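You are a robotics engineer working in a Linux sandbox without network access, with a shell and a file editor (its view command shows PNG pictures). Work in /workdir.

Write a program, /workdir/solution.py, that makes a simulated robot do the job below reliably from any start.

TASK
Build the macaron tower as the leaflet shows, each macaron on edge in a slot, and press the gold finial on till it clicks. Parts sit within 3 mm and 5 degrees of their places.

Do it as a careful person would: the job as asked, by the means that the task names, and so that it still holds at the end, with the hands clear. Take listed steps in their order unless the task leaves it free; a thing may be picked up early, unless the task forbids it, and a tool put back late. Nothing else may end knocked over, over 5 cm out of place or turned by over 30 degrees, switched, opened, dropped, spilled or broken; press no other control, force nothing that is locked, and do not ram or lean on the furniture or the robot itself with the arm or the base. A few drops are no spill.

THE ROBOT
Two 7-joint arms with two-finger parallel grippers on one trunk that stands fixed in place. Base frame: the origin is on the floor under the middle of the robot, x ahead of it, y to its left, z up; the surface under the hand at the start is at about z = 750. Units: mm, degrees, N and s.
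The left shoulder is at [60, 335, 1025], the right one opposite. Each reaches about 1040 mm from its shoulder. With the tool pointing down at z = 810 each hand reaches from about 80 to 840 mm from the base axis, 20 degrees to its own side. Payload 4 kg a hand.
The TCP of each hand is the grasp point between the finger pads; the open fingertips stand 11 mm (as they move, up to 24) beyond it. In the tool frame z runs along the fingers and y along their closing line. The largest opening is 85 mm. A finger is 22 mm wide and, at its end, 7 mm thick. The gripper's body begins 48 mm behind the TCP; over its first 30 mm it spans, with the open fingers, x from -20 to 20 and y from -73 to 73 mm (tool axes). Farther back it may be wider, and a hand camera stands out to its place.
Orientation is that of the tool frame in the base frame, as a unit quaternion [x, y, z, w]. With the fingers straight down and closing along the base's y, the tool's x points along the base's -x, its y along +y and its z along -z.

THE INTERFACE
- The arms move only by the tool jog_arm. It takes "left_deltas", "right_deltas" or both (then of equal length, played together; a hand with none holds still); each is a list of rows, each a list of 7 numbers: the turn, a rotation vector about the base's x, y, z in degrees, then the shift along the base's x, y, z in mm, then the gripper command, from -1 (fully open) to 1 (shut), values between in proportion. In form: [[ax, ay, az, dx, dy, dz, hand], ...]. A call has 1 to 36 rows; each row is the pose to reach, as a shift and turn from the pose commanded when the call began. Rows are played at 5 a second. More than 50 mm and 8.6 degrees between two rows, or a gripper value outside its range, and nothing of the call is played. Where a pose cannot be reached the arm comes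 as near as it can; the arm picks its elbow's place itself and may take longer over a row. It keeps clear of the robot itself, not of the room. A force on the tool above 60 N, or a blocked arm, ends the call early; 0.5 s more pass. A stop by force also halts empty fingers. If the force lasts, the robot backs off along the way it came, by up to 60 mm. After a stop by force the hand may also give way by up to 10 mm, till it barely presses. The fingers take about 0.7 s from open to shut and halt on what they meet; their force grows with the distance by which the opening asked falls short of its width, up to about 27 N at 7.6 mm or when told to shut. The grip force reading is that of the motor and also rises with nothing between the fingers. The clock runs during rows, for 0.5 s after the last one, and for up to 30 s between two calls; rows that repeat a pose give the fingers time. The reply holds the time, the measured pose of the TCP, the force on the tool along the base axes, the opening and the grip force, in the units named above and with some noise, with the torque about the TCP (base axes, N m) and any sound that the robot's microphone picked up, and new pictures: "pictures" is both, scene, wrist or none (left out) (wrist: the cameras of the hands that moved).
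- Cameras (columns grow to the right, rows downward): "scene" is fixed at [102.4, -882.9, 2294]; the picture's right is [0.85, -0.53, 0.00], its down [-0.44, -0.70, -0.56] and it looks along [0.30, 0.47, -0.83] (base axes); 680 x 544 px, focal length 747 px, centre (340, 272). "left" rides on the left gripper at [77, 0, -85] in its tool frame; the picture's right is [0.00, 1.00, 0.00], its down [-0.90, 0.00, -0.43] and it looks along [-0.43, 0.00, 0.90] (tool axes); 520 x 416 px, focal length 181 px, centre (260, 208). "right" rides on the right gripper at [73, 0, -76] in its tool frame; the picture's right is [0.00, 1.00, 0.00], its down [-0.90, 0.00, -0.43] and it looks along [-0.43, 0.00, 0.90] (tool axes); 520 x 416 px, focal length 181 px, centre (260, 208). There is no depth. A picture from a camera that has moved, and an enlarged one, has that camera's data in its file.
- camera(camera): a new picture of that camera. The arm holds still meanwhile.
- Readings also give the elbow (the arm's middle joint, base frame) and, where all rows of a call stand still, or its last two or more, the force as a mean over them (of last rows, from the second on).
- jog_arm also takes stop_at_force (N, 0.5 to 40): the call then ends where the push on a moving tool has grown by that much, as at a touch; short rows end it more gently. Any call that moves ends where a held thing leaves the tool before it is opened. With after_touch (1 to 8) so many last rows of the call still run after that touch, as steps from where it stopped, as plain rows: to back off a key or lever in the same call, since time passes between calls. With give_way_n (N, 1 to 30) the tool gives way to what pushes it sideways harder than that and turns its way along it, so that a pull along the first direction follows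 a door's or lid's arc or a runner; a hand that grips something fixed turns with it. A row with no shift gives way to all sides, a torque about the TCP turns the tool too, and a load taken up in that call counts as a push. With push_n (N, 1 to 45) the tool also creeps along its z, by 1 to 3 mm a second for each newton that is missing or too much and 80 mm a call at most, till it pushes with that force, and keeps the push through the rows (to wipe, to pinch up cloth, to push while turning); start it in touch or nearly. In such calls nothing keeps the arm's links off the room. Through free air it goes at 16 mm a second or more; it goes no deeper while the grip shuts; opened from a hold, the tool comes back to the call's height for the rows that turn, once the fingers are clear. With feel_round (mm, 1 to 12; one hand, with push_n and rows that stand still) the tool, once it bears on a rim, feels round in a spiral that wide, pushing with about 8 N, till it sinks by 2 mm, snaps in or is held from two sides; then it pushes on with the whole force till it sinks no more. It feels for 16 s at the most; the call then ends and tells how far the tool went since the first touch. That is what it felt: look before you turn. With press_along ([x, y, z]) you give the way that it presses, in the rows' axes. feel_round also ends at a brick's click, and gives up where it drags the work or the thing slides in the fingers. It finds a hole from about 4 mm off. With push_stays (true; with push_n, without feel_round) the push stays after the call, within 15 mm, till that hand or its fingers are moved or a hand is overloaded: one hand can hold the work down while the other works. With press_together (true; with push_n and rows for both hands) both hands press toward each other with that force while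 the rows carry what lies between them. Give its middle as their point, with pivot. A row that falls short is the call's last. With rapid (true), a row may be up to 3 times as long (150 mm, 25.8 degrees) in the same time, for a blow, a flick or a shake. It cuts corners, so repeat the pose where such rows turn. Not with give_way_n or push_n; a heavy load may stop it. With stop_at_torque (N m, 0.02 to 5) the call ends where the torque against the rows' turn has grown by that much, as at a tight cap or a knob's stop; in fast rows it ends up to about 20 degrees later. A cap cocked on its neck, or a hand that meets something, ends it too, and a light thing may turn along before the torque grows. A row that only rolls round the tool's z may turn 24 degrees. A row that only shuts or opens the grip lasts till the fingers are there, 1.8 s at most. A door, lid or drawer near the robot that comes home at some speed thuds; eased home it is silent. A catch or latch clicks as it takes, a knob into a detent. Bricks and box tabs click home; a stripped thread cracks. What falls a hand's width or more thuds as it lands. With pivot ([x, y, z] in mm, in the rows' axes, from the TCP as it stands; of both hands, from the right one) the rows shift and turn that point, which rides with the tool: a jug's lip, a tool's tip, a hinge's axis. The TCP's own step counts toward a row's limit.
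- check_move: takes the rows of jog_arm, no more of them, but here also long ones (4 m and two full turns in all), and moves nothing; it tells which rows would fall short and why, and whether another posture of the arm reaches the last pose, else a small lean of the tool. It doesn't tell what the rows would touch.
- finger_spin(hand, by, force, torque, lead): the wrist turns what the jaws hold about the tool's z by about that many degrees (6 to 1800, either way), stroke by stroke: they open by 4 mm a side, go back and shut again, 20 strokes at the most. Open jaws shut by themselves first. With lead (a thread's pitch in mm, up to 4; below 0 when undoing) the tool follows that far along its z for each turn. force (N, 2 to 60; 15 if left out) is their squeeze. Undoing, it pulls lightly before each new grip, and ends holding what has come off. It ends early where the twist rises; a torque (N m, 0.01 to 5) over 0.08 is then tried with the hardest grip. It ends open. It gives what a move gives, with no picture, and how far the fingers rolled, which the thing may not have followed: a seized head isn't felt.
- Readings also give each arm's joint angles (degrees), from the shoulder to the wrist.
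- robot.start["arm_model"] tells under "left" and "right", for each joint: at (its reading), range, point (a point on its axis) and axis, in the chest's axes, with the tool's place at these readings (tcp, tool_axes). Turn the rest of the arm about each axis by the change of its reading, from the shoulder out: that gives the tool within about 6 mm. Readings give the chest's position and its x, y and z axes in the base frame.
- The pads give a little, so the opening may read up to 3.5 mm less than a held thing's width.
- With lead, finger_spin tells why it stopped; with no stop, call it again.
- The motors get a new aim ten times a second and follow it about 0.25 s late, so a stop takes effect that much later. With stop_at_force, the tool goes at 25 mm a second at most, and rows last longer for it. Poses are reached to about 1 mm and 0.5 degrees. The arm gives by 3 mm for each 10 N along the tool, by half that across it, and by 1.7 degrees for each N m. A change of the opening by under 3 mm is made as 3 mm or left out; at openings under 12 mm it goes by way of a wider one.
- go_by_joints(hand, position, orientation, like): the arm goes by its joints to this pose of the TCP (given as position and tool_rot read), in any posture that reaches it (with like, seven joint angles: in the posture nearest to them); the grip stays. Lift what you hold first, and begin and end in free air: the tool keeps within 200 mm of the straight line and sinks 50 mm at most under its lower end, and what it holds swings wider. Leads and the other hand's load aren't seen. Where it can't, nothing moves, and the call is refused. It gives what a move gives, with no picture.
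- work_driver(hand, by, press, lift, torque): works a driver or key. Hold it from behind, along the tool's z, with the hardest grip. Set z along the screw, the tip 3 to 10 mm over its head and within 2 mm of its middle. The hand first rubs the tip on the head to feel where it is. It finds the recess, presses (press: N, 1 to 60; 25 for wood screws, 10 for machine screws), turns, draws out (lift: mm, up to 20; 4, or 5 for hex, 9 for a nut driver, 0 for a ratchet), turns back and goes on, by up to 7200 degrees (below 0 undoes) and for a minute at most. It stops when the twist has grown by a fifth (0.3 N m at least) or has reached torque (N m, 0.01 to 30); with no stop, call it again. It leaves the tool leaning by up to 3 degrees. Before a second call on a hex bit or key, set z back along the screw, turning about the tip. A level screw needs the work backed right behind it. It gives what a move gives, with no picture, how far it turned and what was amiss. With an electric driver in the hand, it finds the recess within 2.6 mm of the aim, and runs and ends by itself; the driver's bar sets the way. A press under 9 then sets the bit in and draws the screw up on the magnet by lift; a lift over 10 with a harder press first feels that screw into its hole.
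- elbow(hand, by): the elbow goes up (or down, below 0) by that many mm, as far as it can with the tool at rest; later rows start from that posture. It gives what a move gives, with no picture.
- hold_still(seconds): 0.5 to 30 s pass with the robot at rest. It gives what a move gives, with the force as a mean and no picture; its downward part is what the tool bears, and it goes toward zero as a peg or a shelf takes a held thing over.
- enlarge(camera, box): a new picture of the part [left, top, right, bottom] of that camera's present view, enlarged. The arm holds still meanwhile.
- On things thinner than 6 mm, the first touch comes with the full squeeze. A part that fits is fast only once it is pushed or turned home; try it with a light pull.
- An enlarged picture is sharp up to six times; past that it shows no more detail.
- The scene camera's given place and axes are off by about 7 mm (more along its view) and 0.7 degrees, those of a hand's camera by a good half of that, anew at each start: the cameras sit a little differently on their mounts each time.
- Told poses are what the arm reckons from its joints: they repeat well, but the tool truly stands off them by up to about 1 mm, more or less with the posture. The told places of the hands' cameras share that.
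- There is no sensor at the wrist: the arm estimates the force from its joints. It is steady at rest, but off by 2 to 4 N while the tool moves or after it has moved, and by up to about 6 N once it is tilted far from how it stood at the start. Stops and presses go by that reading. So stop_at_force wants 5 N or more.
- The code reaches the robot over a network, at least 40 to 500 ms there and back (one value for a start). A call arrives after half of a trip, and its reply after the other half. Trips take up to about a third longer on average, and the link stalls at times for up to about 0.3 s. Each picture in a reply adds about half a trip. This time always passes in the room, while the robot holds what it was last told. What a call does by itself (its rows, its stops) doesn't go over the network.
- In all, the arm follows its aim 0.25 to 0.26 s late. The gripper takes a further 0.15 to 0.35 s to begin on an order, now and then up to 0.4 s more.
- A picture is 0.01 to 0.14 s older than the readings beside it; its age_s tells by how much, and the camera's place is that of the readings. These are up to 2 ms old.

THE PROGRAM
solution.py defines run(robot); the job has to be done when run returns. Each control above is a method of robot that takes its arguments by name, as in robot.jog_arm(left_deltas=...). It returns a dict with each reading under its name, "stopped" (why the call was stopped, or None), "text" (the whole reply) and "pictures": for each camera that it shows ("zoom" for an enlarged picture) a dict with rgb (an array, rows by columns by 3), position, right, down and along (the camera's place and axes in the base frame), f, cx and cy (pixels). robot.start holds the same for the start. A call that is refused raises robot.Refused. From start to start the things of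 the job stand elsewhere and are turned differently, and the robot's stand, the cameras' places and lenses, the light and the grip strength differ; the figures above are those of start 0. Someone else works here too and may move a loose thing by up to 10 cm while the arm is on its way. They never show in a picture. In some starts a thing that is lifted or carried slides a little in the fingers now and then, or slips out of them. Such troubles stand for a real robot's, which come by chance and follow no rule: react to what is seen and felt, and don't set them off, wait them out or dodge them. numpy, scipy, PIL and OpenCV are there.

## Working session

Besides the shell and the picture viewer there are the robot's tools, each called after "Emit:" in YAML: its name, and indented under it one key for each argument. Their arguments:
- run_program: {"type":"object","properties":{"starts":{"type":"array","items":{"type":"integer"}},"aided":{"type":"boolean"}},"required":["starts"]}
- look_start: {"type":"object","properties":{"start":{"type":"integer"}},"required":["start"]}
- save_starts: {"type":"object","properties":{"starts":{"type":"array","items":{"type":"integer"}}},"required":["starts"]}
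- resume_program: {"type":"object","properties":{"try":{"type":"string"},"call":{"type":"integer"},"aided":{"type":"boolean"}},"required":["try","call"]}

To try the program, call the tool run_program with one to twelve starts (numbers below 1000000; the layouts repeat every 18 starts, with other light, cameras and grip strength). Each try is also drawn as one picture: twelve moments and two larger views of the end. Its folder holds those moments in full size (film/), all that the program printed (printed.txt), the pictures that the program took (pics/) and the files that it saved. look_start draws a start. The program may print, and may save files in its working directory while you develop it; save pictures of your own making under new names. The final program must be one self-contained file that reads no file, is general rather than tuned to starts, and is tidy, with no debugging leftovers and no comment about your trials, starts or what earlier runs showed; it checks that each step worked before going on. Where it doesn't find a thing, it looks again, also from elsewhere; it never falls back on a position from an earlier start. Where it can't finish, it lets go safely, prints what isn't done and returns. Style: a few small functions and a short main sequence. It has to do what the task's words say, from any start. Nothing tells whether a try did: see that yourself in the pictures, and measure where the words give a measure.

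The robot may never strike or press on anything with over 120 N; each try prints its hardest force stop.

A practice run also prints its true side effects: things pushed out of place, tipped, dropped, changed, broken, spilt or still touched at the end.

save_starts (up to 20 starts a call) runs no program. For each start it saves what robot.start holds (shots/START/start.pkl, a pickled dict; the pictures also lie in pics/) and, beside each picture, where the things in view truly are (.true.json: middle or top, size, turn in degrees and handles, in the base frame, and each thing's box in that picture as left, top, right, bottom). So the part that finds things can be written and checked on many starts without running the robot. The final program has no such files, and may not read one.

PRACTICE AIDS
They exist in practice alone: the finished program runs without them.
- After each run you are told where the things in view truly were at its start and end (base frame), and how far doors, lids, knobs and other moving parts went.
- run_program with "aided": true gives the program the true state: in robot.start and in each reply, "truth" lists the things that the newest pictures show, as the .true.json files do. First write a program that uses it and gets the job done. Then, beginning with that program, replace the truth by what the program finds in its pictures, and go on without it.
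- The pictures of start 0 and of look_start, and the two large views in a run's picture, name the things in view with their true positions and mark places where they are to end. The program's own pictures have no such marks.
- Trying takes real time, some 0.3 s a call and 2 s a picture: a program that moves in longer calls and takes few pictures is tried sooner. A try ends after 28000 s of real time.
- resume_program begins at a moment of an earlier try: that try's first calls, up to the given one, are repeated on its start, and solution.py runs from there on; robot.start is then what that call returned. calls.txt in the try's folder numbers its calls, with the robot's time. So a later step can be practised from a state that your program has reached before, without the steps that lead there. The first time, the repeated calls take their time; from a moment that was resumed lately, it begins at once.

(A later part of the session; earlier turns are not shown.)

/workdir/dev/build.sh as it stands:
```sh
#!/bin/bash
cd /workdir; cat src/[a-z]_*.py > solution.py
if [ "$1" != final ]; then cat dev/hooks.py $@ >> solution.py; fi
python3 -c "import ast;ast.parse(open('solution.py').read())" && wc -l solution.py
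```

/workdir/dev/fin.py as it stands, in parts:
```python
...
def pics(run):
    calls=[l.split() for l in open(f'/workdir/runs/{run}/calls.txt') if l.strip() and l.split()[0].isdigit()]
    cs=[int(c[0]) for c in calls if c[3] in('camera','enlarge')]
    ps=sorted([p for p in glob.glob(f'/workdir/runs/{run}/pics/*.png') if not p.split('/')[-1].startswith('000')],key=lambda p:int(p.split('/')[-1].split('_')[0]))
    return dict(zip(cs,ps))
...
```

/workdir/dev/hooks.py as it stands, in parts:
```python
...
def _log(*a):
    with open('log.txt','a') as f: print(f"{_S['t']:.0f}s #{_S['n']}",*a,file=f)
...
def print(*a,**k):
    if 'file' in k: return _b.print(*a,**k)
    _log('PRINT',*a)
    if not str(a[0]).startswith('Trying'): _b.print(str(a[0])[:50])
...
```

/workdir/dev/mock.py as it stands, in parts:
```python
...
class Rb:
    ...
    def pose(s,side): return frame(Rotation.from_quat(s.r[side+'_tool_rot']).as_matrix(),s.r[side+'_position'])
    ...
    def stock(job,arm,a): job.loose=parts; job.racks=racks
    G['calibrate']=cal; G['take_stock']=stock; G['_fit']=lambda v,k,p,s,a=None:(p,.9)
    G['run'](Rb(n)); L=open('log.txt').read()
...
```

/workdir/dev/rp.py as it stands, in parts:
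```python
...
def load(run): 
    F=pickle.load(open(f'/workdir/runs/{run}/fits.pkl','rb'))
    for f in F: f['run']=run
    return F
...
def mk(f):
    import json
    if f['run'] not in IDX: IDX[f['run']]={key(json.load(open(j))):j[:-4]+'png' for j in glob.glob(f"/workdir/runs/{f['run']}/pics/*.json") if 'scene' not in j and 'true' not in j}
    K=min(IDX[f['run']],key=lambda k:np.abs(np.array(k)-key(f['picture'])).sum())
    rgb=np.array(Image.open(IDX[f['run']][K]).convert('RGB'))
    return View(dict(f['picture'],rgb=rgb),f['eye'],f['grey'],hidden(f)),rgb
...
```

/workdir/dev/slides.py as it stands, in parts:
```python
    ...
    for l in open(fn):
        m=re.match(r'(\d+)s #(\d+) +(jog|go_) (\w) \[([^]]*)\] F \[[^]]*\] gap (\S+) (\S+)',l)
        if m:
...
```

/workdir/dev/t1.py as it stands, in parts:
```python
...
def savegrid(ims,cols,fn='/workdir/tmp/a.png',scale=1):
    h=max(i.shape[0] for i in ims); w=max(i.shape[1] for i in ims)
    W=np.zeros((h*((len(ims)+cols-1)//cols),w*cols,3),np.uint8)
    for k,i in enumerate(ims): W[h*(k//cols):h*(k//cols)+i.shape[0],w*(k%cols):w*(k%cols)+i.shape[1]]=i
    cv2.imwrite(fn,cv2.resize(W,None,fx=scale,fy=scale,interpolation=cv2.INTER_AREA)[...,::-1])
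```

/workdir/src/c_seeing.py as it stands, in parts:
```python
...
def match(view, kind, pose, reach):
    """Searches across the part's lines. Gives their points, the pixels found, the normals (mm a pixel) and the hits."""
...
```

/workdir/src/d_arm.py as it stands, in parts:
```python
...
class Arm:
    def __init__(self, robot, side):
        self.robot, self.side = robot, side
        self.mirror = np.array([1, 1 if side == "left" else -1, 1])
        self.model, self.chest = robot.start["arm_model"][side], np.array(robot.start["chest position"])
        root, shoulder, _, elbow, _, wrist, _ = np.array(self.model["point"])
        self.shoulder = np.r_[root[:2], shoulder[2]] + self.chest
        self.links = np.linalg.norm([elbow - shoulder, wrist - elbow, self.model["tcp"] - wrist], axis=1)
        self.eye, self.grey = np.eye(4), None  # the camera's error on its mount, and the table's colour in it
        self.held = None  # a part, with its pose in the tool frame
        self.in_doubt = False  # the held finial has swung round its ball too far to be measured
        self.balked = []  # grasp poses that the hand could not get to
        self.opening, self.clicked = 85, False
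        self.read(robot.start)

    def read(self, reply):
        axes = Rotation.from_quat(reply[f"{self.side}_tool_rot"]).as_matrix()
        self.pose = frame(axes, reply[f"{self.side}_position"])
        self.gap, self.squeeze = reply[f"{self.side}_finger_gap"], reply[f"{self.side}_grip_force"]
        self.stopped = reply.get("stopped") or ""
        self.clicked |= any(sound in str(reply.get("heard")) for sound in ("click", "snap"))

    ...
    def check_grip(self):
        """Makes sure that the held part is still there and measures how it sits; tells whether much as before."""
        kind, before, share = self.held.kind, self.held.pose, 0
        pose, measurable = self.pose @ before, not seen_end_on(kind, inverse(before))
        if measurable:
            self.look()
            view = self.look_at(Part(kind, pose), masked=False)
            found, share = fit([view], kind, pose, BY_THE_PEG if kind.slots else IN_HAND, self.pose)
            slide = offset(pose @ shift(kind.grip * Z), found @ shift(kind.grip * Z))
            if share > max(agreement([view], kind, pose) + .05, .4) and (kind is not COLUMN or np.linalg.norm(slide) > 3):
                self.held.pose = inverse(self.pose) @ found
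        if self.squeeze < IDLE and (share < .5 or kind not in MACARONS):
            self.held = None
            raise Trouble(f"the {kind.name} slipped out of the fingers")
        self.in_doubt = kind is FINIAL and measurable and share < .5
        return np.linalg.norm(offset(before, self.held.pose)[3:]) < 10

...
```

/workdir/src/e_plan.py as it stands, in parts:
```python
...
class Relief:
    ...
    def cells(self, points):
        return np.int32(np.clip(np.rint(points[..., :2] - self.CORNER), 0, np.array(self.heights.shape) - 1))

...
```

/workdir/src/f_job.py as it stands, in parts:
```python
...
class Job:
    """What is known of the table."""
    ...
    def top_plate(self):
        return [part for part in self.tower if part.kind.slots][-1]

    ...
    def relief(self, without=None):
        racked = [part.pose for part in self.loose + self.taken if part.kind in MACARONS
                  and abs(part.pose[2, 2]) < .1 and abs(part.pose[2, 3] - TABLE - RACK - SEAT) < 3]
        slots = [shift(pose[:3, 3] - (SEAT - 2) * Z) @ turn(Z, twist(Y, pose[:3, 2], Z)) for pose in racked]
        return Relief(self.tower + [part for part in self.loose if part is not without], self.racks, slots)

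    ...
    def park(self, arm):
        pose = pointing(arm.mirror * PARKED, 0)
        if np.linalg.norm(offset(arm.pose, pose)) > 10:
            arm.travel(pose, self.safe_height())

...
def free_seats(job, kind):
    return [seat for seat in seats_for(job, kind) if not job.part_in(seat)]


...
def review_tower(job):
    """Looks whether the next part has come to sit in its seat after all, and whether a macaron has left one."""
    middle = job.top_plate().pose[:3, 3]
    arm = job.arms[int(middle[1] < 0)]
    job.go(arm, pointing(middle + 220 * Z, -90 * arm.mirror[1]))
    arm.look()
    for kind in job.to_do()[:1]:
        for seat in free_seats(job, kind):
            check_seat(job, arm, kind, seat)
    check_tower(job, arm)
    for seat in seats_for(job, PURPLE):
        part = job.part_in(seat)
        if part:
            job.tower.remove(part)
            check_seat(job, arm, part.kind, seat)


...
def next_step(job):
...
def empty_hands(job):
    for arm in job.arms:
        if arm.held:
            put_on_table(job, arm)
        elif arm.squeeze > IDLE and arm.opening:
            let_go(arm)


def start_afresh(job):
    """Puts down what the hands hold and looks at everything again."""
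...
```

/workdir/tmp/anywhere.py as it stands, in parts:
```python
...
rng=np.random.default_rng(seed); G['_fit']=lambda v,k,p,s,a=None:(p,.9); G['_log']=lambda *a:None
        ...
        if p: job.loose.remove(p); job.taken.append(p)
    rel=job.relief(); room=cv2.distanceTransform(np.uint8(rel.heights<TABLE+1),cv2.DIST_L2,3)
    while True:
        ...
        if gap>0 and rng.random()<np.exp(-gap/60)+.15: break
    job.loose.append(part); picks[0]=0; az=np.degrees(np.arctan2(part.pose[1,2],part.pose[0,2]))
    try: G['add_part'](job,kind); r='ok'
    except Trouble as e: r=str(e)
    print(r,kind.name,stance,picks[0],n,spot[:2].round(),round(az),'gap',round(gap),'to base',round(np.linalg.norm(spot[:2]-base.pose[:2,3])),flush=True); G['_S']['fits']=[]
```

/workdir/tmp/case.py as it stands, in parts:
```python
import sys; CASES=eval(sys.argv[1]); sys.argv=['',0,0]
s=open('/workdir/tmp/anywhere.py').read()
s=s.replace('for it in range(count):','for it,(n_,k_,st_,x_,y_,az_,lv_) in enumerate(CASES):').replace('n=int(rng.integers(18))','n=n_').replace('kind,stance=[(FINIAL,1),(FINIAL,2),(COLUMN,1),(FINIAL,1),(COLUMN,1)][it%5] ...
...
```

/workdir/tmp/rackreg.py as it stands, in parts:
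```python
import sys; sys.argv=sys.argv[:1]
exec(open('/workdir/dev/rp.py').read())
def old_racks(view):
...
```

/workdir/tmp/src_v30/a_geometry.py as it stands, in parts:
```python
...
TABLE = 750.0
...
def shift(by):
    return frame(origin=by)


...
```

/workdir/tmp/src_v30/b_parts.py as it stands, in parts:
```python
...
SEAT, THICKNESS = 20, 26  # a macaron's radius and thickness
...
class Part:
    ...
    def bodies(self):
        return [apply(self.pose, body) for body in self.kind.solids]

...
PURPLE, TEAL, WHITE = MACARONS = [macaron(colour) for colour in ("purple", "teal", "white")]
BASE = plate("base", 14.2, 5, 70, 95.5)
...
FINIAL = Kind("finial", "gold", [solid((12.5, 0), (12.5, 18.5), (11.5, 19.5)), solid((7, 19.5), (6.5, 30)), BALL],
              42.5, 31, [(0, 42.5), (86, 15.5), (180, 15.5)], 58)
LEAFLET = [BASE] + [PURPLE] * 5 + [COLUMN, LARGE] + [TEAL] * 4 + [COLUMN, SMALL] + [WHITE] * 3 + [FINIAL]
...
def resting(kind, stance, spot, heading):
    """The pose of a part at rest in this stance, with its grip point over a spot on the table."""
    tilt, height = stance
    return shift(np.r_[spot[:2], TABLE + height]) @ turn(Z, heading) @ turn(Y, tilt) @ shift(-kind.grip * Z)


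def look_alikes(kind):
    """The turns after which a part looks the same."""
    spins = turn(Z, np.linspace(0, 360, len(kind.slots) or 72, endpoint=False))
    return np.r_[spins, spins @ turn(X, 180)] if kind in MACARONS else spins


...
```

```bash
cd /workdir; cat > dev/state.py <<'E'
"""state for resuming an aided hook run after its last drop: python3 dev/state.py 062_start8 ..."""
import sys; RUNS=sys.argv[1:]; sys.argv=sys.argv[:1]
exec(open('/workdir/dev/rp.py').read())
import re
P='/workdir/tmp/states.pkl'; S=pickle.load(open(P,'rb')) if os.path.exists(P) else {}
for run in RUNS:
    run,_,which=run.partition(':')
    F=load(run); L=open(f'/workdir/runs/{run}/log.txt').read().split('\n')
    i=[i for i,l in enumerate(L) if 'slipped' in l and 'TROUBLE' in l][int(which or -1)]
    if not which: i=max(i,[j for j,l in enumerate(L) if 'TROUBLE' in l and 'out of' not in l.replace('out of the fingers','')][-1]) 
    first=next((j for j,l in enumerate(L) if j>i and 'TROUBLE' in l),i); i=max(j for j,l in enumerate(L[:first]) if 'CHOOSE' in l or j==i) if not which else i
    t,n=map(int,re.match(r'(\d+)s #(\d+)',L[first if not which else i]).groups())
    calls=[l.split() for l in open(f'/workdir/runs/{run}/calls.txt') if l.split() and l.split()[0].isdigit()]
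    c=max(int(c[0]) for c in calls if float(c[1])<=t+.5); F=[f for f in F if f['n']<=n]
    placed=[l.split()[4] for l in L[:first] if ' SEAT ' in l and float(l.split()[3])>.7]
    level=17 if 'white' in ' '.join(L[:first]).split('CHOOSE',1)[1].split('SEAT',1)[1] and any(' CHOOSE white' in l for l in L[:first]) else 12 if any(' CHOOSE teal' in l for l in L[:first]) else 6
    picks=[np.array(re.search(r' at \[([^\]]*)\]',l).group(1).split(),float) for l in L[:first] if ' CHOOSE ' in l and 'macaron' in l]
    taken=[]
    for p in picks:
        g=[f for f in F if f['who']=='see' and 'macaron' in f['kind'] and np.linalg.norm(f['pose'][:3,3]-p)<5]
        if g: taken.append((g[-1]['kind'],g[-1]['pose']))
    base=[f for f in F if f['who'] in('see','check_tower') and f['kind']=='base' and f['share']>.6][-1]['pose']
    s=int(run.split('start')[1]); st=pickle.load(open(f'/workdir/shots/{s%18}/start.pkl','rb'))
    S[run]=dict(t=float(calls[[int(k[0]) for k in calls].index(c)][1]),eyes={f['side']:(f['eye'],f['grey']) for f in F},level=level,taken=taken,base=base,model=st['arm_model'])
    print(run,'call',c,'t',S[run]['t'],'level',level,len(taken))
pickle.dump(S,open(P,'wb'))
E
cat > dev/resume.py <<'E'

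# ======== resume (practice only) ========
_run0=_run
def _run(robot):
    S=_pickle.load(open('/workdir/tmp/states.pkl','rb')); name,s=min(S.items(),key=lambda kv:abs(kv[1]['t']-robot.start['t'])); _log('RESUME',name,s['t'],robot.start['t'])
    robot.start.setdefault('arm_model',s['model']); K={k.name:k for k in LEAFLET}
    job=Job(robot)
    for a in job.arms: a.eye,a.grey=s['eyes'][a.side]; a.opening=a.gap
    job.tower=[Part(BASE,min(s['base']@look_alikes(BASE),key=lambda p:p[0,0]))]; job.taken=[Part(K[k],p) for k,p in s['taken']]
    for k in LEAFLET[1:s['level']]: job.tower.append(Part(k,job.top_plate().pose@free_seats(job,k)[0]))
    for attempt in range(4):
        try:
            start_afresh(job); next_step(job); _b.print('STEP OK after',attempt); break
        except (Trouble,job.refusal) as e: _b.print(str(e)[:60])
    empty_hands(job)
    for a in job.arms: job.park(a)
E
python3 dev/state.py 062_start8 062_start16 062_start0 062_start17 062_start10 062_start11 062_start15 062_start3 062_start13; dev/build.sh dev/resume.py
```

```text
062_start8 call 1138 t 1393.8 level 17 12
062_start16 call 1008 t 1165.0 level 17 13
062_start0 call 833 t 1250.1 level 17 12
062_start17 call 683 t 868.5 level 12 9
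062_start10 call 436 t 463.5 level 6 5
062_start11 call 825 t 916.5 level 12 9
062_start15 call 774 t 823.5 level 12 9
062_start3 call 637 t 850.5 level 12 9
062_start13 call 830 t 970.0 level 12 9
1368 solution.py
```

Emit:
resume_program:
  try: "062_start10"
  call: 436
  aided: true

```text
start 10: the program ran to its end; ended at 621 s after 144 calls; force stops 0; side effects: none; picture: runs/063_start10/film.png
truly, at the start (base frame, mm): tower base middle [722.0, 45.0, 773.0], turned -94.0 degrees; tower column middle [639.0, 414.0, 776.0], turned 11.0 degrees; large tier middle [834.0, 386.0, 768.0], turned -86.0 degrees; tower column middle [592.0, -365.0, 776.0], turned -100.0 degrees; small tier middle [850.0, -330.0, 768.0], turned -143.0 degrees; purple macaron middle [554.0, 308.0, 780.0], turned 15.0 degrees; purple macaron middle [554.0, -213.0, 780.0], turned -3.0 degrees; purple macaron middle [655.0, 215.0, 780.0], turned 15.0 degrees; purple macaron middle [630.0, -159.0, 780.0], turned -3.0 degrees; purple macaron middle [584.0, 196.0, 780.0], turned 15.0 degrees; teal macaron middle [628.0, -217.0, 780.0], turned -3.0 degrees; teal macaron middle [569.0, 252.0, 780.0], turned 15.0 degrees; teal macaron middle [625.0, 327.0, 780.0], turned 15.0 degrees; teal macaron middle [551.0, -271.0, 780.0], turned -3.0 degrees; white macaron middle [556.0, -155.0, 780.0], turned -3.0 degrees; white macaron middle [640.0, 271.0, 780.0], turned 15.0 degrees
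truly, at the end (base frame, mm): tower base middle [722.0, 45.0, 773.0], turned -94.0 degrees; tower column middle [428.0, -102.0, 763.0], turned 120.0 degrees; large tier middle [834.0, 386.0, 768.0], turned -86.0 degrees; tower column middle [722.0, 45.0, 811.0], turned 84.0 degrees; small tier middle [850.0, -330.0, 768.0], turned -143.0 degrees; purple macaron middle [653.0, 50.0, 784.0], turned -4.0 degrees; purple macaron middle [696.0, -21.0, 784.0], turned 68.0 degrees; purple macaron middle [775.0, 2.0, 784.0], turned -40.0 degrees; purple macaron middle [782.0, 83.0, 784.0], turned 33.0 degrees; purple macaron middle [705.0, 114.0, 784.0], turned -75.0 degrees; teal macaron middle [628.0, -217.0, 780.0], turned -3.0 degrees; teal macaron middle [569.0, 252.0, 780.0], turned 15.0 degrees; teal macaron middle [625.0, 327.0, 780.0], turned 15.0 degrees; teal macaron middle [551.0, -271.0, 780.0], turned -3.0 degrees; white macaron middle [556.0, -155.0, 780.0], turned -3.0 degrees; white macaron middle [640.0, 271.0, 780.0], turned 15.0 degrees
STEP OK after 0
```

```bash
cd /workdir; grep -E 'SEE2|CHOOSE|TROUBLE|LOWER|check_grip|PLAN_DEL' runs/063_start10/log.txt | cut -c1-210; dev/build.sh dev/resume.py
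```

```text
516s #78 SEE2 0.99 79 column [738.4  74.4 776.9] tilt 90.0 az -65 | err [ 0.4  0.4 -0.1] tyaw 24.0 ttilt 91
529s #89 SEE2 0.91 52 column [ 592.5 -365.4  776.5] tilt 0.0 az 129 | err [ 0.5 -0.4  0.5] tyaw -100.0 ttilt 0
529s #89 CHOOSE column right cost 13.89 seat False mid 17 at [738.2  74.9 776.9] lean 25 camz -0.24 head -60 width 26 depth 4.4 cpu 9.2
554s #98 LOWER short 0.5 off [ 0.2 -0.   0.5 -0.1 -0.   0.1] cpu 0.0
557s #102 FIT check_grip 0.81 64 d [ 0.3  0.  -0.   0.1 -1.1  0.3] column [738.6  73.7 821.7] tilt 91.1 az -65 | err [-0.4 -0.3 -0.3] tyaw 24.0 ttilt 91
557s #102 PLAN_DELIVERY None cpu 0.0
557s #102 PLAN_DELIVERY None cpu 0.0
557s #102 PLAN_DELIVERY None cpu 0.0
557s #102 PLAN_DELIVERY None cpu 0.0
557s #102 PLAN_DELIVERY lean 15 camz -0.25 head 30 cpu 0.0
565s #107 FIT check_grip 0.85 60 d [-1.3  0.6  0.2  0.1 -1.5  0.3] column [ 429.2 -104.6  823.1] tilt 91.4 az 29 | err [-0.8 -0.6  0.1] tyaw 119.0 ttilt 90
571s #109 LOWER short 0.4 off [-0.7  0.6  0.4 -0.1 -0.5  0.2] cpu 0.0
574s #111 CHOOSE column right cost 0.73 seat True mid 38 at [ 592.5 -365.4  776. ] lean 25 camz -0.42 head 71 width 26 depth 10.0 cpu 0.1
588s #120 LOWER short -0.1 off [ 0.1 -0.1 -0.1  0.   0.1  0.1] cpu 0.0
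591s #124 FIT check_grip 1.00 52 d [-0.4  0.3  0.4 -0.1  1.4  0. ] column [ 593.1 -366.3  821.3] tilt 1.1 az -114 | err [ 0.1 -1.3  0.3] tyaw -100.0 ttilt 0
591s #124 PLAN_DELIVERY lean 25 camz -0.42 head -104 cpu 0.0
601s #131 FIT check_grip 1.00 50 d [ 1.  -0.1 -1.1  0.1  1.4 -0.1] column [718.9  27.4 907. ] tilt 1.5 az 74 | err [-0.1 -0.6 -0. ] tyaw 82.0 ttilt 0
604s #135 FIT check_grip 0.95 56 d [ 1.5 -0.2 -0.7  0.   1.6 -0. ] column [722.8  43.5 838.2] tilt 1.3 az 71 | err [-0.2 -0.5  0.2] tyaw 83.0 ttilt 0
608s #137 LOWER short 1.0 off [0.  0.6 1.  0.3 0.1 0.1] cpu 0.0
1368 solution.py
```

Emit:
resume_program:
  try: "062_start8"
  call: 1138
  aided: true

```text
start 8: the program ran to its end; ended at 1562 s after 109 calls; force stops 0; side effects: none; picture: runs/064_start8/film.png
truly, at the start (base frame, mm): tower base middle [701.0, 37.0, 773.0], turned 82.0 degrees; tower column middle [410.0, 263.0, 776.0], turned -82.0 degrees; large tier middle [586.0, 476.0, 768.0], turned 12.0 degrees; tower column middle [592.0, -204.0, 776.0], turned -41.0 degrees; small tier middle [884.0, -275.0, 768.0], turned 98.0 degrees; purple macaron middle [536.0, 310.0, 780.0], turned 13.0 degrees; purple macaron middle [453.0, -69.0, 780.0], turned 9.0 degrees; purple macaron middle [635.0, 214.0, 780.0], turned 13.0 degrees; purple macaron middle [517.0, 0.0, 780.0], turned 9.0 degrees; purple macaron middle [563.0, 197.0, 780.0], turned 13.0 degrees; teal macaron middle [526.0, -58.0, 780.0], turned 9.0 degrees; teal macaron middle [550.0, 254.0, 780.0], turned 13.0 degrees; teal macaron middle [608.0, 327.0, 780.0], turned 13.0 degrees; teal macaron middle [462.0, -127.0, 780.0], turned 9.0 degrees; white macaron middle [444.0, -12.0, 780.0],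 turned 9.0 degrees; white macaron middle [622.0, 271.0, 780.0], turned 13.0 degrees
truly, at the end (base frame, mm): tower base middle [701.0, 37.0, 773.0], turned 82.0 degrees; large tier middle [702.0, 37.0, 842.0], turned -62.0 degrees; small tier middle [703.0, 38.0, 906.0], turned 178.0 degrees; purple macaron middle [640.0, 5.0, 784.0], turned 28.0 degrees; purple macaron middle [652.0, 85.0, 784.0], turned -44.0 degrees; purple macaron middle [732.0, 100.0, 784.0], turned 63.0 degrees; teal macaron middle [656.0, 12.0, 848.0], turned 28.0 degrees; teal macaron middle [677.0, 84.0, 848.0], turned -62.0 degrees; white macaron middle [736.0, 18.0, 912.0], turned -31.0 degrees; white macaron middle [704.0, 79.0, 912.0], turned 88.0 degrees; white macaron middle [668.0, 19.0, 912.0], turned 28.0 degrees; tower finial middle [703.0, 38.0, 942.0], turned 148.0 degrees; macaron rack middle [586.0, 262.0, 763.0], turned -77.0 degrees
STEP OK after 0
```

Emit:
resume_program:
  try: "062_start16"
  call: 1008
  aided: true

```text
start 16: the program ran to its end; ended at 1344 s after 113 calls; force stops 0; side effects: none; picture: runs/065_start16/film.png
truly, at the start (base frame, mm): tower base middle [634.0, 98.0, 773.0], turned -179.0 degrees; tower column middle [549.0, 517.0, 776.0], turned -121.0 degrees; large tier middle [796.0, 486.0, 768.0], turned 113.0 degrees; tower column middle [554.0, -343.0, 776.0], turned -42.0 degrees; small tier middle [787.0, -286.0, 768.0], turned -176.0 degrees; purple macaron middle [504.0, 390.0, 780.0], turned 2.0 degrees; purple macaron middle [577.0, -154.0, 780.0], turned -12.0 degrees; purple macaron middle [583.0, 277.0, 780.0], turned 2.0 degrees; purple macaron middle [661.0, -113.0, 780.0], turned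 -12.0 degrees; purple macaron middle [509.0, 274.0, 780.0], turned 2.0 degrees; teal macaron middle [649.0, -169.0, 780.0], turned -12.0 degrees; teal macaron middle [507.0, 332.0, 780.0], turned 2.0 degrees; teal macaron middle [578.0, 393.0, 780.0], turned 2.0 degrees; teal macaron middle [565.0, -211.0, 780.0], turned -12.0 degrees; white macaron middle [588.0, -98.0, 780.0], turned -12.0 degrees; white macaron middle [581.0, 335.0, 780.0], turned 2.0 degrees
truly, at the end (base frame, mm): tower base middle [634.0, 98.0, 773.0], turned -179.0 degrees; large tier middle [635.0, 98.0, 842.0], turned 73.0 degrees; small tier middle [636.0, 99.0, 906.0], turned -108.0 degrees; purple macaron middle [595.0, 42.0, 784.0], turned 55.0 degrees; purple macaron middle [568.0, 119.0, 784.0], turned -16.0 degrees; purple macaron middle [633.0, 168.0, 784.0], turned -90.0 degrees; teal macaron middle [585.0, 114.0, 848.0], turned -17.0 degrees; teal macaron middle [650.0, 149.0, 848.0], turned 73.0 degrees; white macaron middle [644.0, 58.0, 912.0], turned -78.0 degrees; white macaron middle [599.0, 111.0, 912.0], turned -18.0 degrees; white macaron middle [665.0, 124.0, 912.0], turned 42.0 degrees; tower finial middle [636.0, 98.0, 942.0], turned -123.0 degrees; macaron rack middle [544.0, 335.0, 763.0], turned -88.0 degrees
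STEP OK after 0
```

Emit:
resume_program:
  try: "062_start0"
  call: 833
  aided: true

```text
start 0: the program ran to its end; ended at 1470 s after 126 calls; force stops 0; side effects: none; picture: runs/066_start0/film.png
truly, at the start (base frame, mm): tower base middle [640.0, -13.0, 773.0], turned -80.0 degrees; tower column middle [435.0, 233.0, 776.0], turned -134.0 degrees; large tier middle [768.0, 252.0, 768.0], turned -90.0 degrees; tower column middle [521.0, -397.0, 776.0], turned -154.0 degrees; small tier middle [753.0, -338.0, 768.0], turned -76.0 degrees; purple macaron middle [559.0, 274.0, 780.0], turned 3.0 degrees; purple macaron middle [483.0, -258.0, 780.0], turned 11.0 degrees; purple macaron middle [639.0, 162.0, 780.0], turned 3.0 degrees; purple macaron middle [545.0, -187.0, 780.0], turned 11.0 degrees; purple macaron middle [565.0, 158.0, 780.0], turned 3.0 degrees; teal macaron middle [556.0, -244.0, 780.0], turned 11.0 degrees; teal macaron middle [562.0, 216.0, 780.0], turned 3.0 degrees; teal macaron middle [633.0, 278.0, 780.0], turned 3.0 degrees; teal macaron middle [494.0, -315.0, 780.0], turned 11.0 degrees; white macaron middle [473.0, -201.0, 780.0], turned 11.0 degrees; white macaron middle [636.0, 220.0, 780.0], turned 3.0 degrees
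truly, at the end (base frame, mm): tower base middle [640.0, -13.0, 773.0], turned -80.0 degrees; large tier middle [640.0, -13.0, 842.0], turned -81.0 degrees; small tier middle [641.0, -13.0, 906.0], turned -82.0 degrees; purple macaron middle [571.0, -24.0, 784.0], turned 9.0 degrees; purple macaron middle [629.0, -83.0, 784.0], turned 81.0 degrees; purple macaron middle [701.0, -44.0, 784.0], turned -26.0 degrees; teal macaron middle [588.0, -21.0, 848.0], turned 9.0 degrees; teal macaron middle [648.0, -65.0, 848.0], turned 99.0 degrees; white macaron middle [655.0, 23.0, 912.0], turned 68.0 degrees; white macaron middle [665.0, -44.0, 912.0], turned -52.0 degrees; white macaron middle [603.0, -19.0, 912.0], turned 8.0 degrees; tower finial middle [642.0, -13.0, 942.0], turned 2.0 degrees; macaron rack middle [521.0, -255.0, 763.0], turned -79.0 degrees; macaron rack middle [599.0, 218.0, 763.0], turned -87.0 degrees
STEP OK after 0
```

Emit:
resume_program:
  try: "062_start3"
  call: 637
  aided: true

```text
start 3: the program ran to its end; ended at 1048 s after 132 calls; force stops 0; side effects: none; picture: runs/067_start3/film.png
truly, at the start (base frame, mm): tower base middle [625.0, -61.0, 773.0], turned 93.0 degrees; tower column middle [508.0, 101.0, 776.0], turned 44.0 degrees; large tier middle [876.0, 292.0, 768.0], turned -11.0 degrees; tower column middle [502.0, -448.0, 776.0], turned -142.0 degrees; small tier middle [684.0, -271.0, 768.0], turned 75.0 degrees; purple macaron middle [598.0, 213.0, 780.0], turned -3.0 degrees; purple macaron middle [456.0, -290.0, 780.0], turned 4.0 degrees; purple macaron middle [667.0, 93.0, 780.0], turned -3.0 degrees; purple macaron middle [526.0, -227.0, 780.0], turned 4.0 degrees; purple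 macaron middle [593.0, 97.0, 780.0], turned -3.0 degrees; teal macaron middle [530.0, -285.0, 780.0], turned 4.0 degrees; teal macaron middle [595.0, 155.0, 780.0], turned -3.0 degrees; teal macaron middle [672.0, 209.0, 780.0], turned -3.0 degrees; teal macaron middle [461.0, -348.0, 780.0], turned 4.0 degrees; white macaron middle [452.0, -232.0, 780.0], turned 4.0 degrees; white macaron middle [669.0, 151.0, 780.0], turned -3.0 degrees
truly, at the end (base frame, mm): tower base middle [625.0, -61.0, 773.0], turned 93.0 degrees; large tier middle [624.0, -61.0, 842.0], turned -122.0 degrees; tower column middle [623.0, -61.0, 874.0], turned 161.0 degrees; small tier middle [684.0, -271.0, 768.0], turned 75.0 degrees; purple macaron middle [649.0, -125.0, 784.0], turned -68.0 degrees; purple macaron middle [571.0, -105.0, 784.0], turned 39.0 degrees; purple macaron middle [565.0, -24.0, 784.0], turned -32.0 degrees; purple macaron middle [693.0, -56.0, 784.0], turned 3.0 degrees; teal macaron middle [595.0, -106.0, 848.0], turned 58.0 degrees; teal macaron middle [579.0, -34.0, 848.0], turned -32.0 degrees; teal macaron middle [669.0, -90.0, 848.0], turned -32.0 degrees; teal macaron middle [652.0, -17.0, 848.0], turned 58.0 degrees; white macaron middle [452.0, -232.0, 780.0], turned 4.0 degrees; white macaron middle [669.0, 151.0, 780.0], turned -3.0 degrees; white macaron middle [536.0, -342.0, 780.0], turned 3.0 degrees; tower finial middle [593.0, -481.0, 765.0], turned -7.0 degrees
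STEP OK after 0
```

```bash
cd /workdir; for r in 064_start8 065_start16 066_start0 067_start3; do echo $r; grep -E 'SEE2|CHOOSE|TROUBLE' runs/$r/log.txt | cut -c1-170; done; grep -E 'DROP|TROUBLE|SEE .* column' runs/062_start13/log.txt | awk -F'#' '$2+0>640 && $2+0<835' | cut -c1-170; ls runs/062_start13/film
```

```text
064_start8
1437s #29 SEE2 0.42 85 finial [527.   -3.  774.6] tilt 86.0 az 173
1437s #29 SEE2 0.90 81 finial [527.1  -4.9 781.3] tilt 95.8 az 168
1437s #29 CHOOSE finial left cost 6.97 seat False mid 29 at [514.   -2.1 779.9] lean 7 camz -0.08 head -102 width 58 depth 4.7 cpu 3.9
1479s #52 CHOOSE finial left cost 1.69 seat False mid 51 at [516.1 103.8 765.5] lean 36 camz 0.59 head 60 width 31 depth 10.0 cpu 0.1
1516s #73 CHOOSE finial left cost 0.69 seat True mid 55 at [409.7  84.  792.5] lean 25 camz -0.42 head 20 width 31 depth 10.0 cpu 0.2
065_start16
1207s #31 SEE2 0.89 87 finial [ 624.3 -118.5  774.6] tilt 86.0 az 94
1207s #31 CHOOSE finial left cost 7.69 seat False mid 29 at [ 623.3 -105.   775.5] lean 25 camz 0.42 head 2 width 58 depth 2.3 cpu 12.6
1257s #54 CHOOSE finial left cost 2.36 seat False mid 51 at [429.   93.9 765.5] lean 31 camz 0.52 head -90 width 31 depth 8.6 cpu 0.1
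1300s #78 CHOOSE finial left cost 0.22 seat True mid 56 at [448.4  -4.9 792.5] lean 5 camz 0.09 head -90 width 31 depth 10.0 cpu 0.2
066_start0
1304s #31 SEE2 0.32 47 finial [ 471.6 -290.3  789. ] tilt 180.0 az 116
1304s #31 SEE2 0.98 82 finial [ 461.2 -291.5  777.2] tilt 56.2 az 4
1304s #31 CHOOSE finial right cost 2.45 seat True mid 54 at [ 472.4 -290.6  784.7] lean 26 camz -0.44 head -1 width 31 depth 10.0 cpu 0.1
1415s #90 CHOOSE finial right cost 0.51 seat True mid 56 at [448.4  -4.9 792.5] lean 5 camz 0.09 head 90 width 31 depth 10.0 cpu 0.2
067_start3
910s #54 SEE2 0.79 78 column [ 494.5 -332.3  773. ] tilt 90.0 az -85 | err [-0.5  0.7  0. ] tyaw -175.0 ttilt 91
910s #54 CHOOSE column right cost 6.20 seat False mid 26 at [ 494.4 -331.8  773. ] lean 10 camz -0.17 head 5 width 53 depth 10.0 cpu 1.5
950s #76 CHOOSE column left cost 3.20 seat True mid 40 at [467.7  93.9 763. ] lean 50 camz 0.77 head 60 width 26 depth 5.6 cpu 0.1
998s #99 CHOOSE column right cost 0.19 seat True mid 40 at [448.4  -4.9 776. ] lean 0 camz -0.00 head 40 width 26 depth 10.0 cpu 0.2
743s #652 SEE 1.00 78 column [761.6 377.  763. ] tilt 90.0 az -52 | err [-0.4  1.   0. ] tyaw -142.0 ttilt 90
752s #657 TROUBLE the fingers missed the column
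766s #692 SEE 1.00 72 column [675.6 377.2 763. ] tilt 90.0 az 55 | err [ 0.6  0.2 -0. ] tyaw -35.0 ttilt 90
778s #702 SEE 0.73 52 column [ 887.3 -362.4  763. ] tilt 90.0 az -84 | err [ 163.3 -406.4  -48. ] tyaw 160.0 ttilt 0
794s #710 SEE 1.00 80 column [675.3 377.  763. ] tilt 90.0 az 55 | err [ 0.3 -0.   0. ] tyaw -35.0 ttilt 90
804s #716 SEE 1.00 78 column [675.2 376.7 763. ] tilt 90.0 az 55 | err [ 0.2 -0.3  0. ] tyaw -35.0 ttilt 90
845s #739 SEE 0.99 78 column [446.4  -6.6 763. ] tilt 90.0 az -30 | err [-2.6 -0.6  0. ] tyaw -119.0 ttilt 91
865s #749 DROP column [660.9 -15.7 948.7]
871s #756 TROUBLE the column slipped out of the fingers
884s #781 SEE 0.32 53 column [1025.1   -9.2  763. ] tilt 90.0 az 157 | err [302.1 -53.2 -48. ] tyaw 161.0 ttilt 0
902s #803 SEE 0.29 75 column [1009.8    2.   763. ] tilt 90.0 az 11 | err [286.8 -42.  -48. ] tyaw 161.0 ttilt 0
947s #820 SEE 0.29 51 column [1016.2    3.2  763. ] tilt 90.0 az -175 | err [293.2 -40.8 -48. ] tyaw 161.0 ttilt 0
947s #820 SEE 0.29 51 column [1011.8    2.9  766.9] tilt 92.3 az -173 | err [288.8 -41.1 -44.1] tyaw 161.0 ttilt 0
951s #823 SEE 0.38 84 column [ 885.3 -340.5  763. ] tilt 90.0 az -83 | err [ 162.3 -384.5  -48. ] tyaw 161.0 ttilt 0
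951s #823 SEE 0.46 54 column [ 875.2 -343.7  775.2] tilt 41.9 az 180 | err [ 152.2 -387.7  -35.8] tyaw 161.0 ttilt 0
962s #828 SEE 0.60 40 column [ 878.9 -362.   776.6] tilt 97.1 az -88 | err [ 155.9 -406.   -34.4] tyaw 161.0 ttilt 0
970s #830 TROUBLE the column is out of sight
00_0s.png
01_49s.png
02_115s.png
03_163s.png
04_230s.png
05_317s.png
06_496s.png
07_680s.png
08_842s.png
09_986s.png
10_1219s.png
11_1378s.png
```

View /workdir/runs/062_start13/film.png

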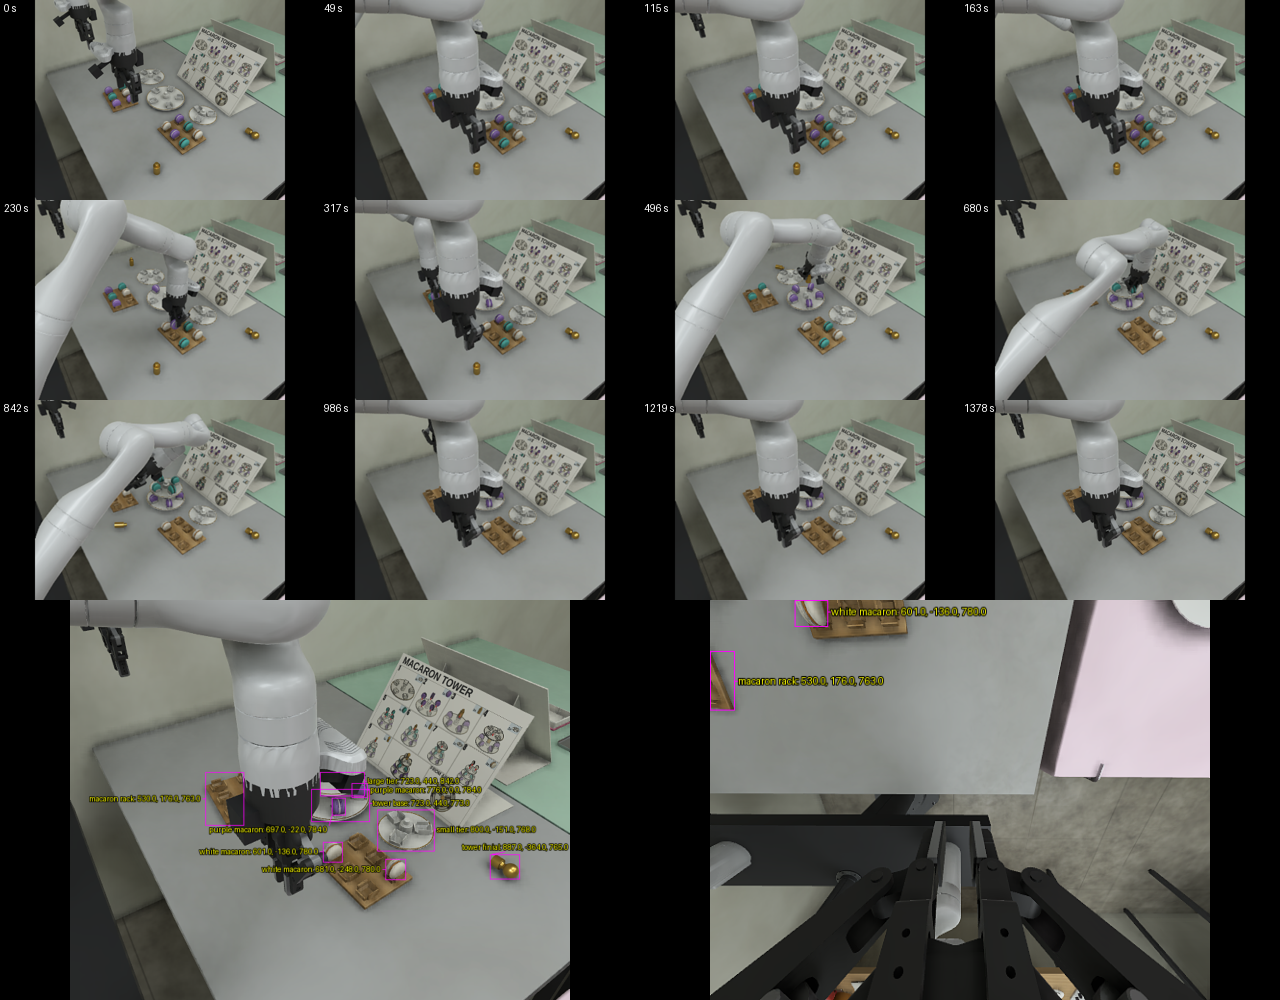

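```bash
cd /workdir; python3 - <<'E'
import sys; sys.argv=['']
exec(open('/workdir/dev/rp.py').read())
F=load('062_start13'); W=[f for f in F if f['who']=='wide' and 756<f['n']<830]
ims=[]
for f in W[:9]:
    v,rgb=mk(f); im=np.ascontiguousarray(rgb); cv2.putText(im,f"#{f['n']} {f['tool'][:3,3].round()}",(3,14),0,.5,(255,255,0),1); ims.append(im)
savegrid(ims,3)
E
awk -F'#' '$2+0>645 && $2+0<659' runs/062_start13/log.txt | cut -c1-200; echo; awk -F'#' '$2+0>30 && $2+0<92' runs/066_start0/log.txt | grep -v '  jog\|  go_' | cut -c1-170
```

```text
735s #647 FIT check_tower 0.86 172 d [ 0.3 -0.2  0.  -0.  -0.   0.3] large tier [724.5  44.  842.2] tilt 0.2 az -109 yaw 177.9 | err [ 0.5 -0.   0.2] tyaw -93.0 ttilt 0 dyaw 0.9
735s #647 CHOOSE column left cost 0.38 seat 0 at [761.8 377.  763. ] lean 10 camz 0.17 head -52 width 26 depth 10.0 cpu 1.4
740s #648     go_ l [742.9 384.8 984.2] F [-1.8, -2.0, 0.0] gap 37.4 0.1 q [-9 54 -1 32 -8 88 60] elb 387    
741s #649     jog l [753.9 386.  849.9] F [-1.0, -0.5, -1.1] gap 37.4 0.1 q [-9 60 -1 45 -8 70 62] elb 393    
743s #650     jog l [753.9 385.9 849.8] F [-1.1, -0.5, -1.0] gap 40.6 0.0 q [-9 60 -1 45 -8 70 62] elb 393    
743s #652 SEE 1.00 78 column [761.6 377.  763. ] tilt 90.0 az -52 | err [-0.4  1.   0. ] tyaw -142.0 ttilt 90
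745s #653     jog l [759.7 379.4 816.6] F [-2.2, -1.3, 1.1] gap 40.6 0.0 q [-8 63 -2 45 -8 68 62] elb 390    
746s #654     jog l [760.6 379.  793.4] F [-1.5, -1.7, 1.6] gap 40.6 0.1 q [-8 64 -2 46 -8 65 63] elb 391 9   
749s #655     jog l [759.2 379.5 776.6] F [-1.3, 0.3, 2.0] gap 40.6 0.1 q [-9 65 -2 48 -8 61 63] elb 392 8   
749s #655 LOWER short 0.1 off [-0.6  0.3  0.1  0.1 -0.5 -0.3] cpu 0.0
750s #656     jog l [759.2 379.5 776.7] F [-1.0, 0.4, 2.1] gap 16.4 0.0 q [-9 65 -2 49 -8 61 63] elb 392    
752s #657     jog l [759.2 379.5 776.7] F [-1.0, 0.4, 2.0] gap 40.6 0.0 q [-9 65 -2 49 -8 61 63] elb 392    
752s #657 TROUBLE the fingers missed the column
752s #657 PRINT Trying again: the fingers missed the column.
754s #658     jog l [746.4 377.4 983.3] F [0.3, -1.4, 1.4] gap 40.6 0.1 q [-8 54 -2 32 -7 88 59] elb 385    

1304s #31 SEE2 0.32 47 finial [ 471.6 -290.3  789. ] tilt 180.0 az 116
1304s #31 SEE2 0.98 82 finial [ 461.2 -291.5  777.2] tilt 56.2 az 4
1304s #31 CHOOSE finial right cost 2.45 seat True mid 54 at [ 472.4 -290.6  784.7] lean 26 camz -0.44 head -1 width 31 depth 10.0 cpu 0.1
1315s #37 SEE 1.00 53 finial [ 461.2 -291.7  777.2] tilt 56.2 az 5
1323s #40 LOWER short -0.2 off [-0.4 -0.3 -0.2 -0.2  0.2 -0.2] cpu 0.0
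1327s #42 PLAN_DELIVERY lean 30 camz 0.50 head 69 cpu 0.0
1327s #42 PLAN_CARRY finial from 842 [ 477.9 -289.7] in [0. 0.] low 860 1016 stops 3 turn 88 safe 1047 cpu 0.0
1332s #46 FIT check_tower 0.92 169 d [-0.4  0.5 -0.2 -0.   0.  -0. ] small tier [640.9 -13.6 906.1] tilt 0.1 az -176 yaw -170.8 | err [-0.1 -0.6  0.1] tyaw -82.0 ttilt 0 
1341s #50 LOWER short 13.2 off [ 2.4  1.2 13.2  0.5 -0.8 -0.3] cpu 0.0
1348s #54 LOWER short 12.6 off [ 2.5  0.9 12.6  0.6 -0.8 -0.3] cpu 0.0
1356s #58 LOWER short 12.8 off [ 1.8  1.1 12.8  0.2 -1.  -0.2] cpu 0.0
1363s #62 LOWER short 12.7 off [ 1.4  1.6 12.7  0.4 -0.7 -0.2] cpu 0.0
1370s #66 LOWER short 12.6 off [ 2.1  1.3 12.6  0.2 -1.  -0.2] cpu 0.0
1377s #70 LOWER short 12.7 off [ 2.   1.2 12.7  0.4 -0.7 -0.2] cpu 0.0
1384s #74 LOWER short 12.7 off [ 1.1  1.5 12.7  0.5 -0.5 -0.1] cpu 0.0
1391s #78 LOWER short 12.7 off [ 1.9  1.4 12.7  0.4 -0.6  0.1] cpu 0.0
1399s #82 LOWER short 12.7 off [ 1.6  0.5 12.7  0.4 -0.7 -0.3] cpu 0.0
1400s #83 PLAN_DELIVERY lean 30 camz 0.50 head 110 cpu 0.0
1400s #83 PLAN_CARRY finial from 998 [642.  -23.2] in [0. 0.] low 1010 1010 stops 3 turn 41 safe 1047 cpu 0.1
1412s #88 LOWER short 0.2 off [ 0.8 -0.   0.2 -0.3 -0.2  0.1] cpu 0.0
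1415s #90 CHOOSE finial right cost 0.51 seat True mid 56 at [448.4  -4.9 792.5] lean 5 camz 0.09 head 90 width 31 depth 10.0 cpu 0.2
```

View /workdir/tmp/a.png

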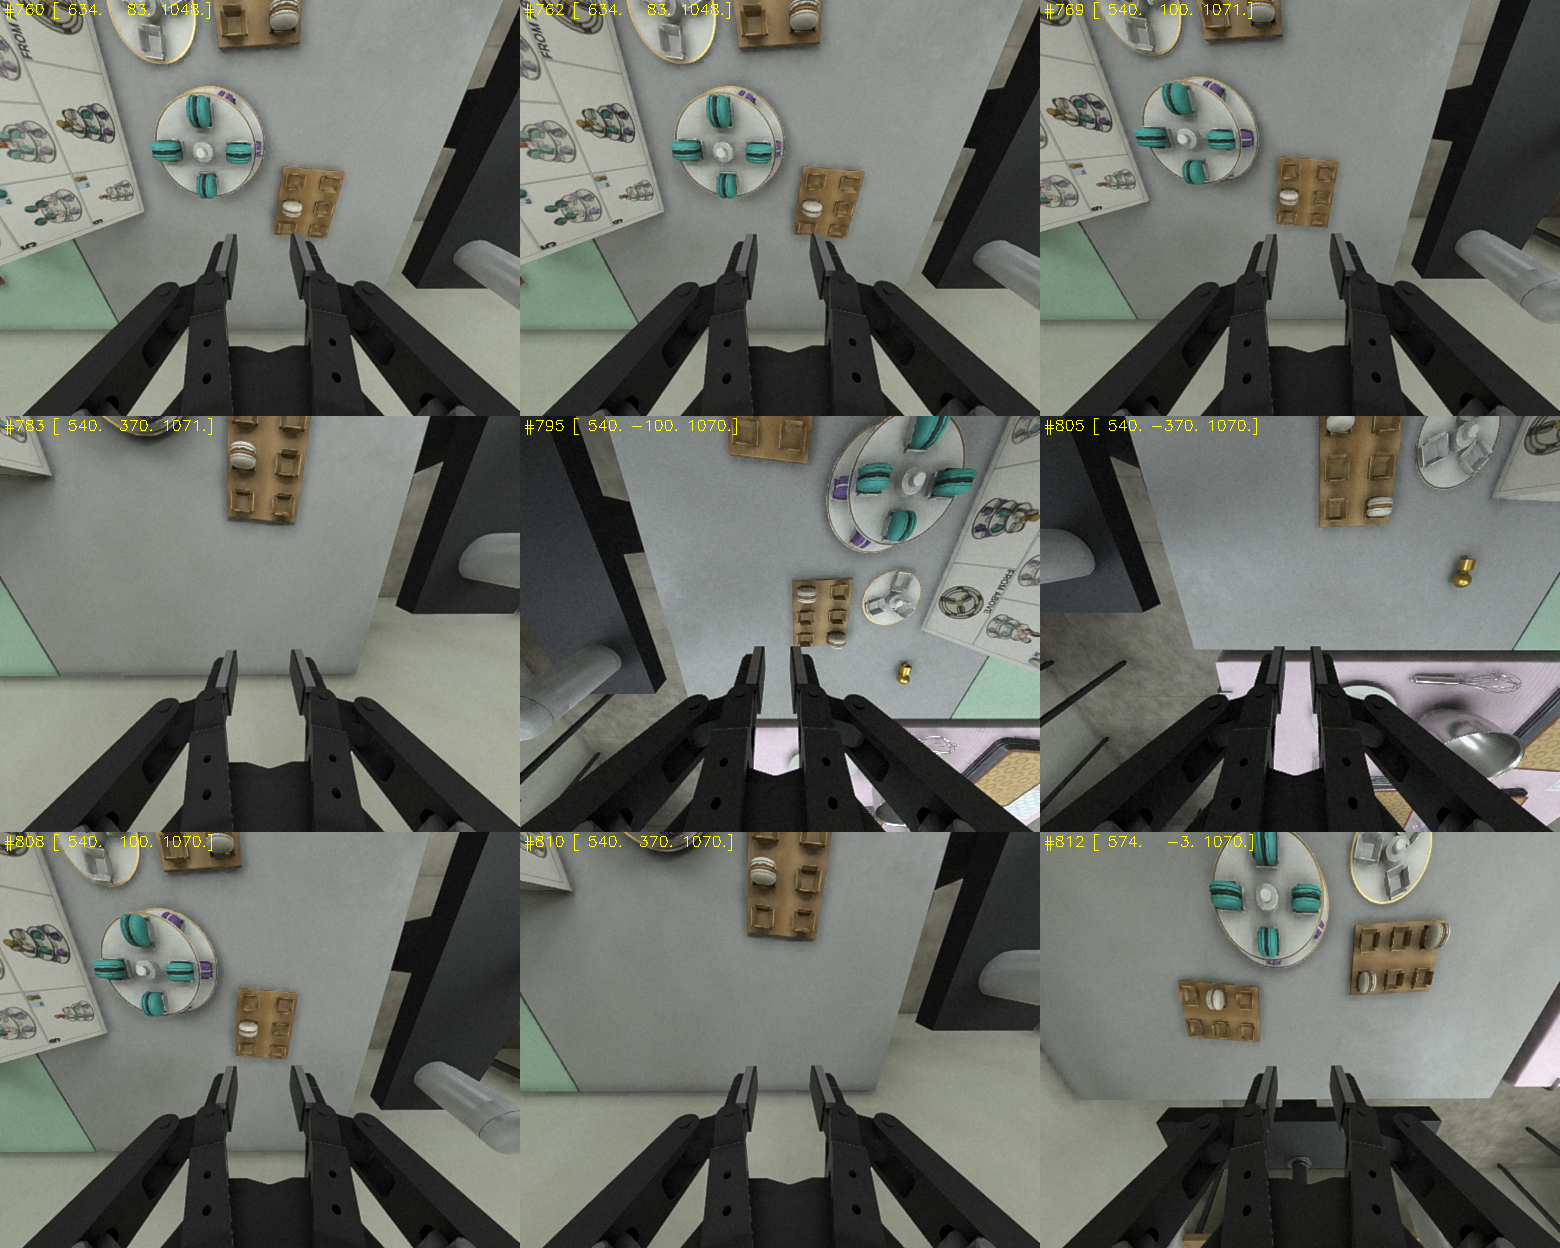

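```bash
cd /workdir; dev/build.sh; sed -i "s/G\['_fit'\]=lambda v,k,p,s,a=None:(p,.9)/G['_fit']=lambda v,k,p,s,a=None:(p,.9)/" dev/mock.py; cat dev/mockall.sh; python3 - <<'E'
s=open('/workdir/tmp/anywhere.py').read()
a=s.index("    rel=job.relief()"); b=s.index("    job.loose.append(part)")
s=s[:a]+'''    rel=job.relief(); where=['rack','plate','edge'][it%3]
    if where=='plate' and kind is FINIAL: where='rack'
    if where=='plate': job.tower=job.tower[:6]; job.loose=[p for p in job.loose if p.kind not in(TEAL,)]; rel=job.relief()
    floor={'rack':760,'plate':base.pose[2,3],'edge':TABLE}[where]; room=cv2.distanceTransform(np.uint8(rel.heights<floor+1),cv2.DIST_L2,3)
    while True:
        spot=np.array([rng.uniform(310,860),rng.uniform(-560,500),TABLE]); part=Part(kind,shift((floor-TABLE)*Z)@resting(kind,kind.stances[1],spot,rng.uniform(0,360)))
        if abs(rel.heights[tuple(rel.cells(spot))]-floor)>1: continue
        P=np.vstack(part.bodies()); H=rel.heights[tuple(rel.cells(P).T)]; gap=room[tuple(rel.cells(P).T)].min()
        if (P[:,2]>H-2).all() and (where!='edge' or gap<1): break
'''+s[b:].replace("print(r,kind.name,stance,","print(r,where,kind.name,")
open('/workdir/tmp/awk.py','w').write(s)
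E
(timeout 560 python3 tmp/awk.py 1 45 > tmp/k1.txt 2>&1 & timeout 560 python3 tmp/awk.py 2 45 > tmp/k2.txt 2>&1; wait); cat tmp/k[12].txt | cut -d' ' -f1-3 | sort | uniq -c; grep -hv ^ok tmp/k[12].txt
```

```text
1352 solution.py
#!/bin/bash
cd /workdir
for k in 0 1; do (mkdir -p tmp/m$k; sed "s#/workdir/tmp/mock#/workdir/tmp/m$k#g" dev/mock.py > tmp/m$k/mock.py; python3 tmp/m$k/mock.py $(seq $k 2 17) | grep -v "is built") & done; wait
     12 ok edge column
     18 ok edge finial
     11 ok plate column
     12 ok rack column
     36 ok rack finial
      1 the column is
the column is out of reach plate column 0 11 [685.  52.] -158 gap 2 to base 20
```

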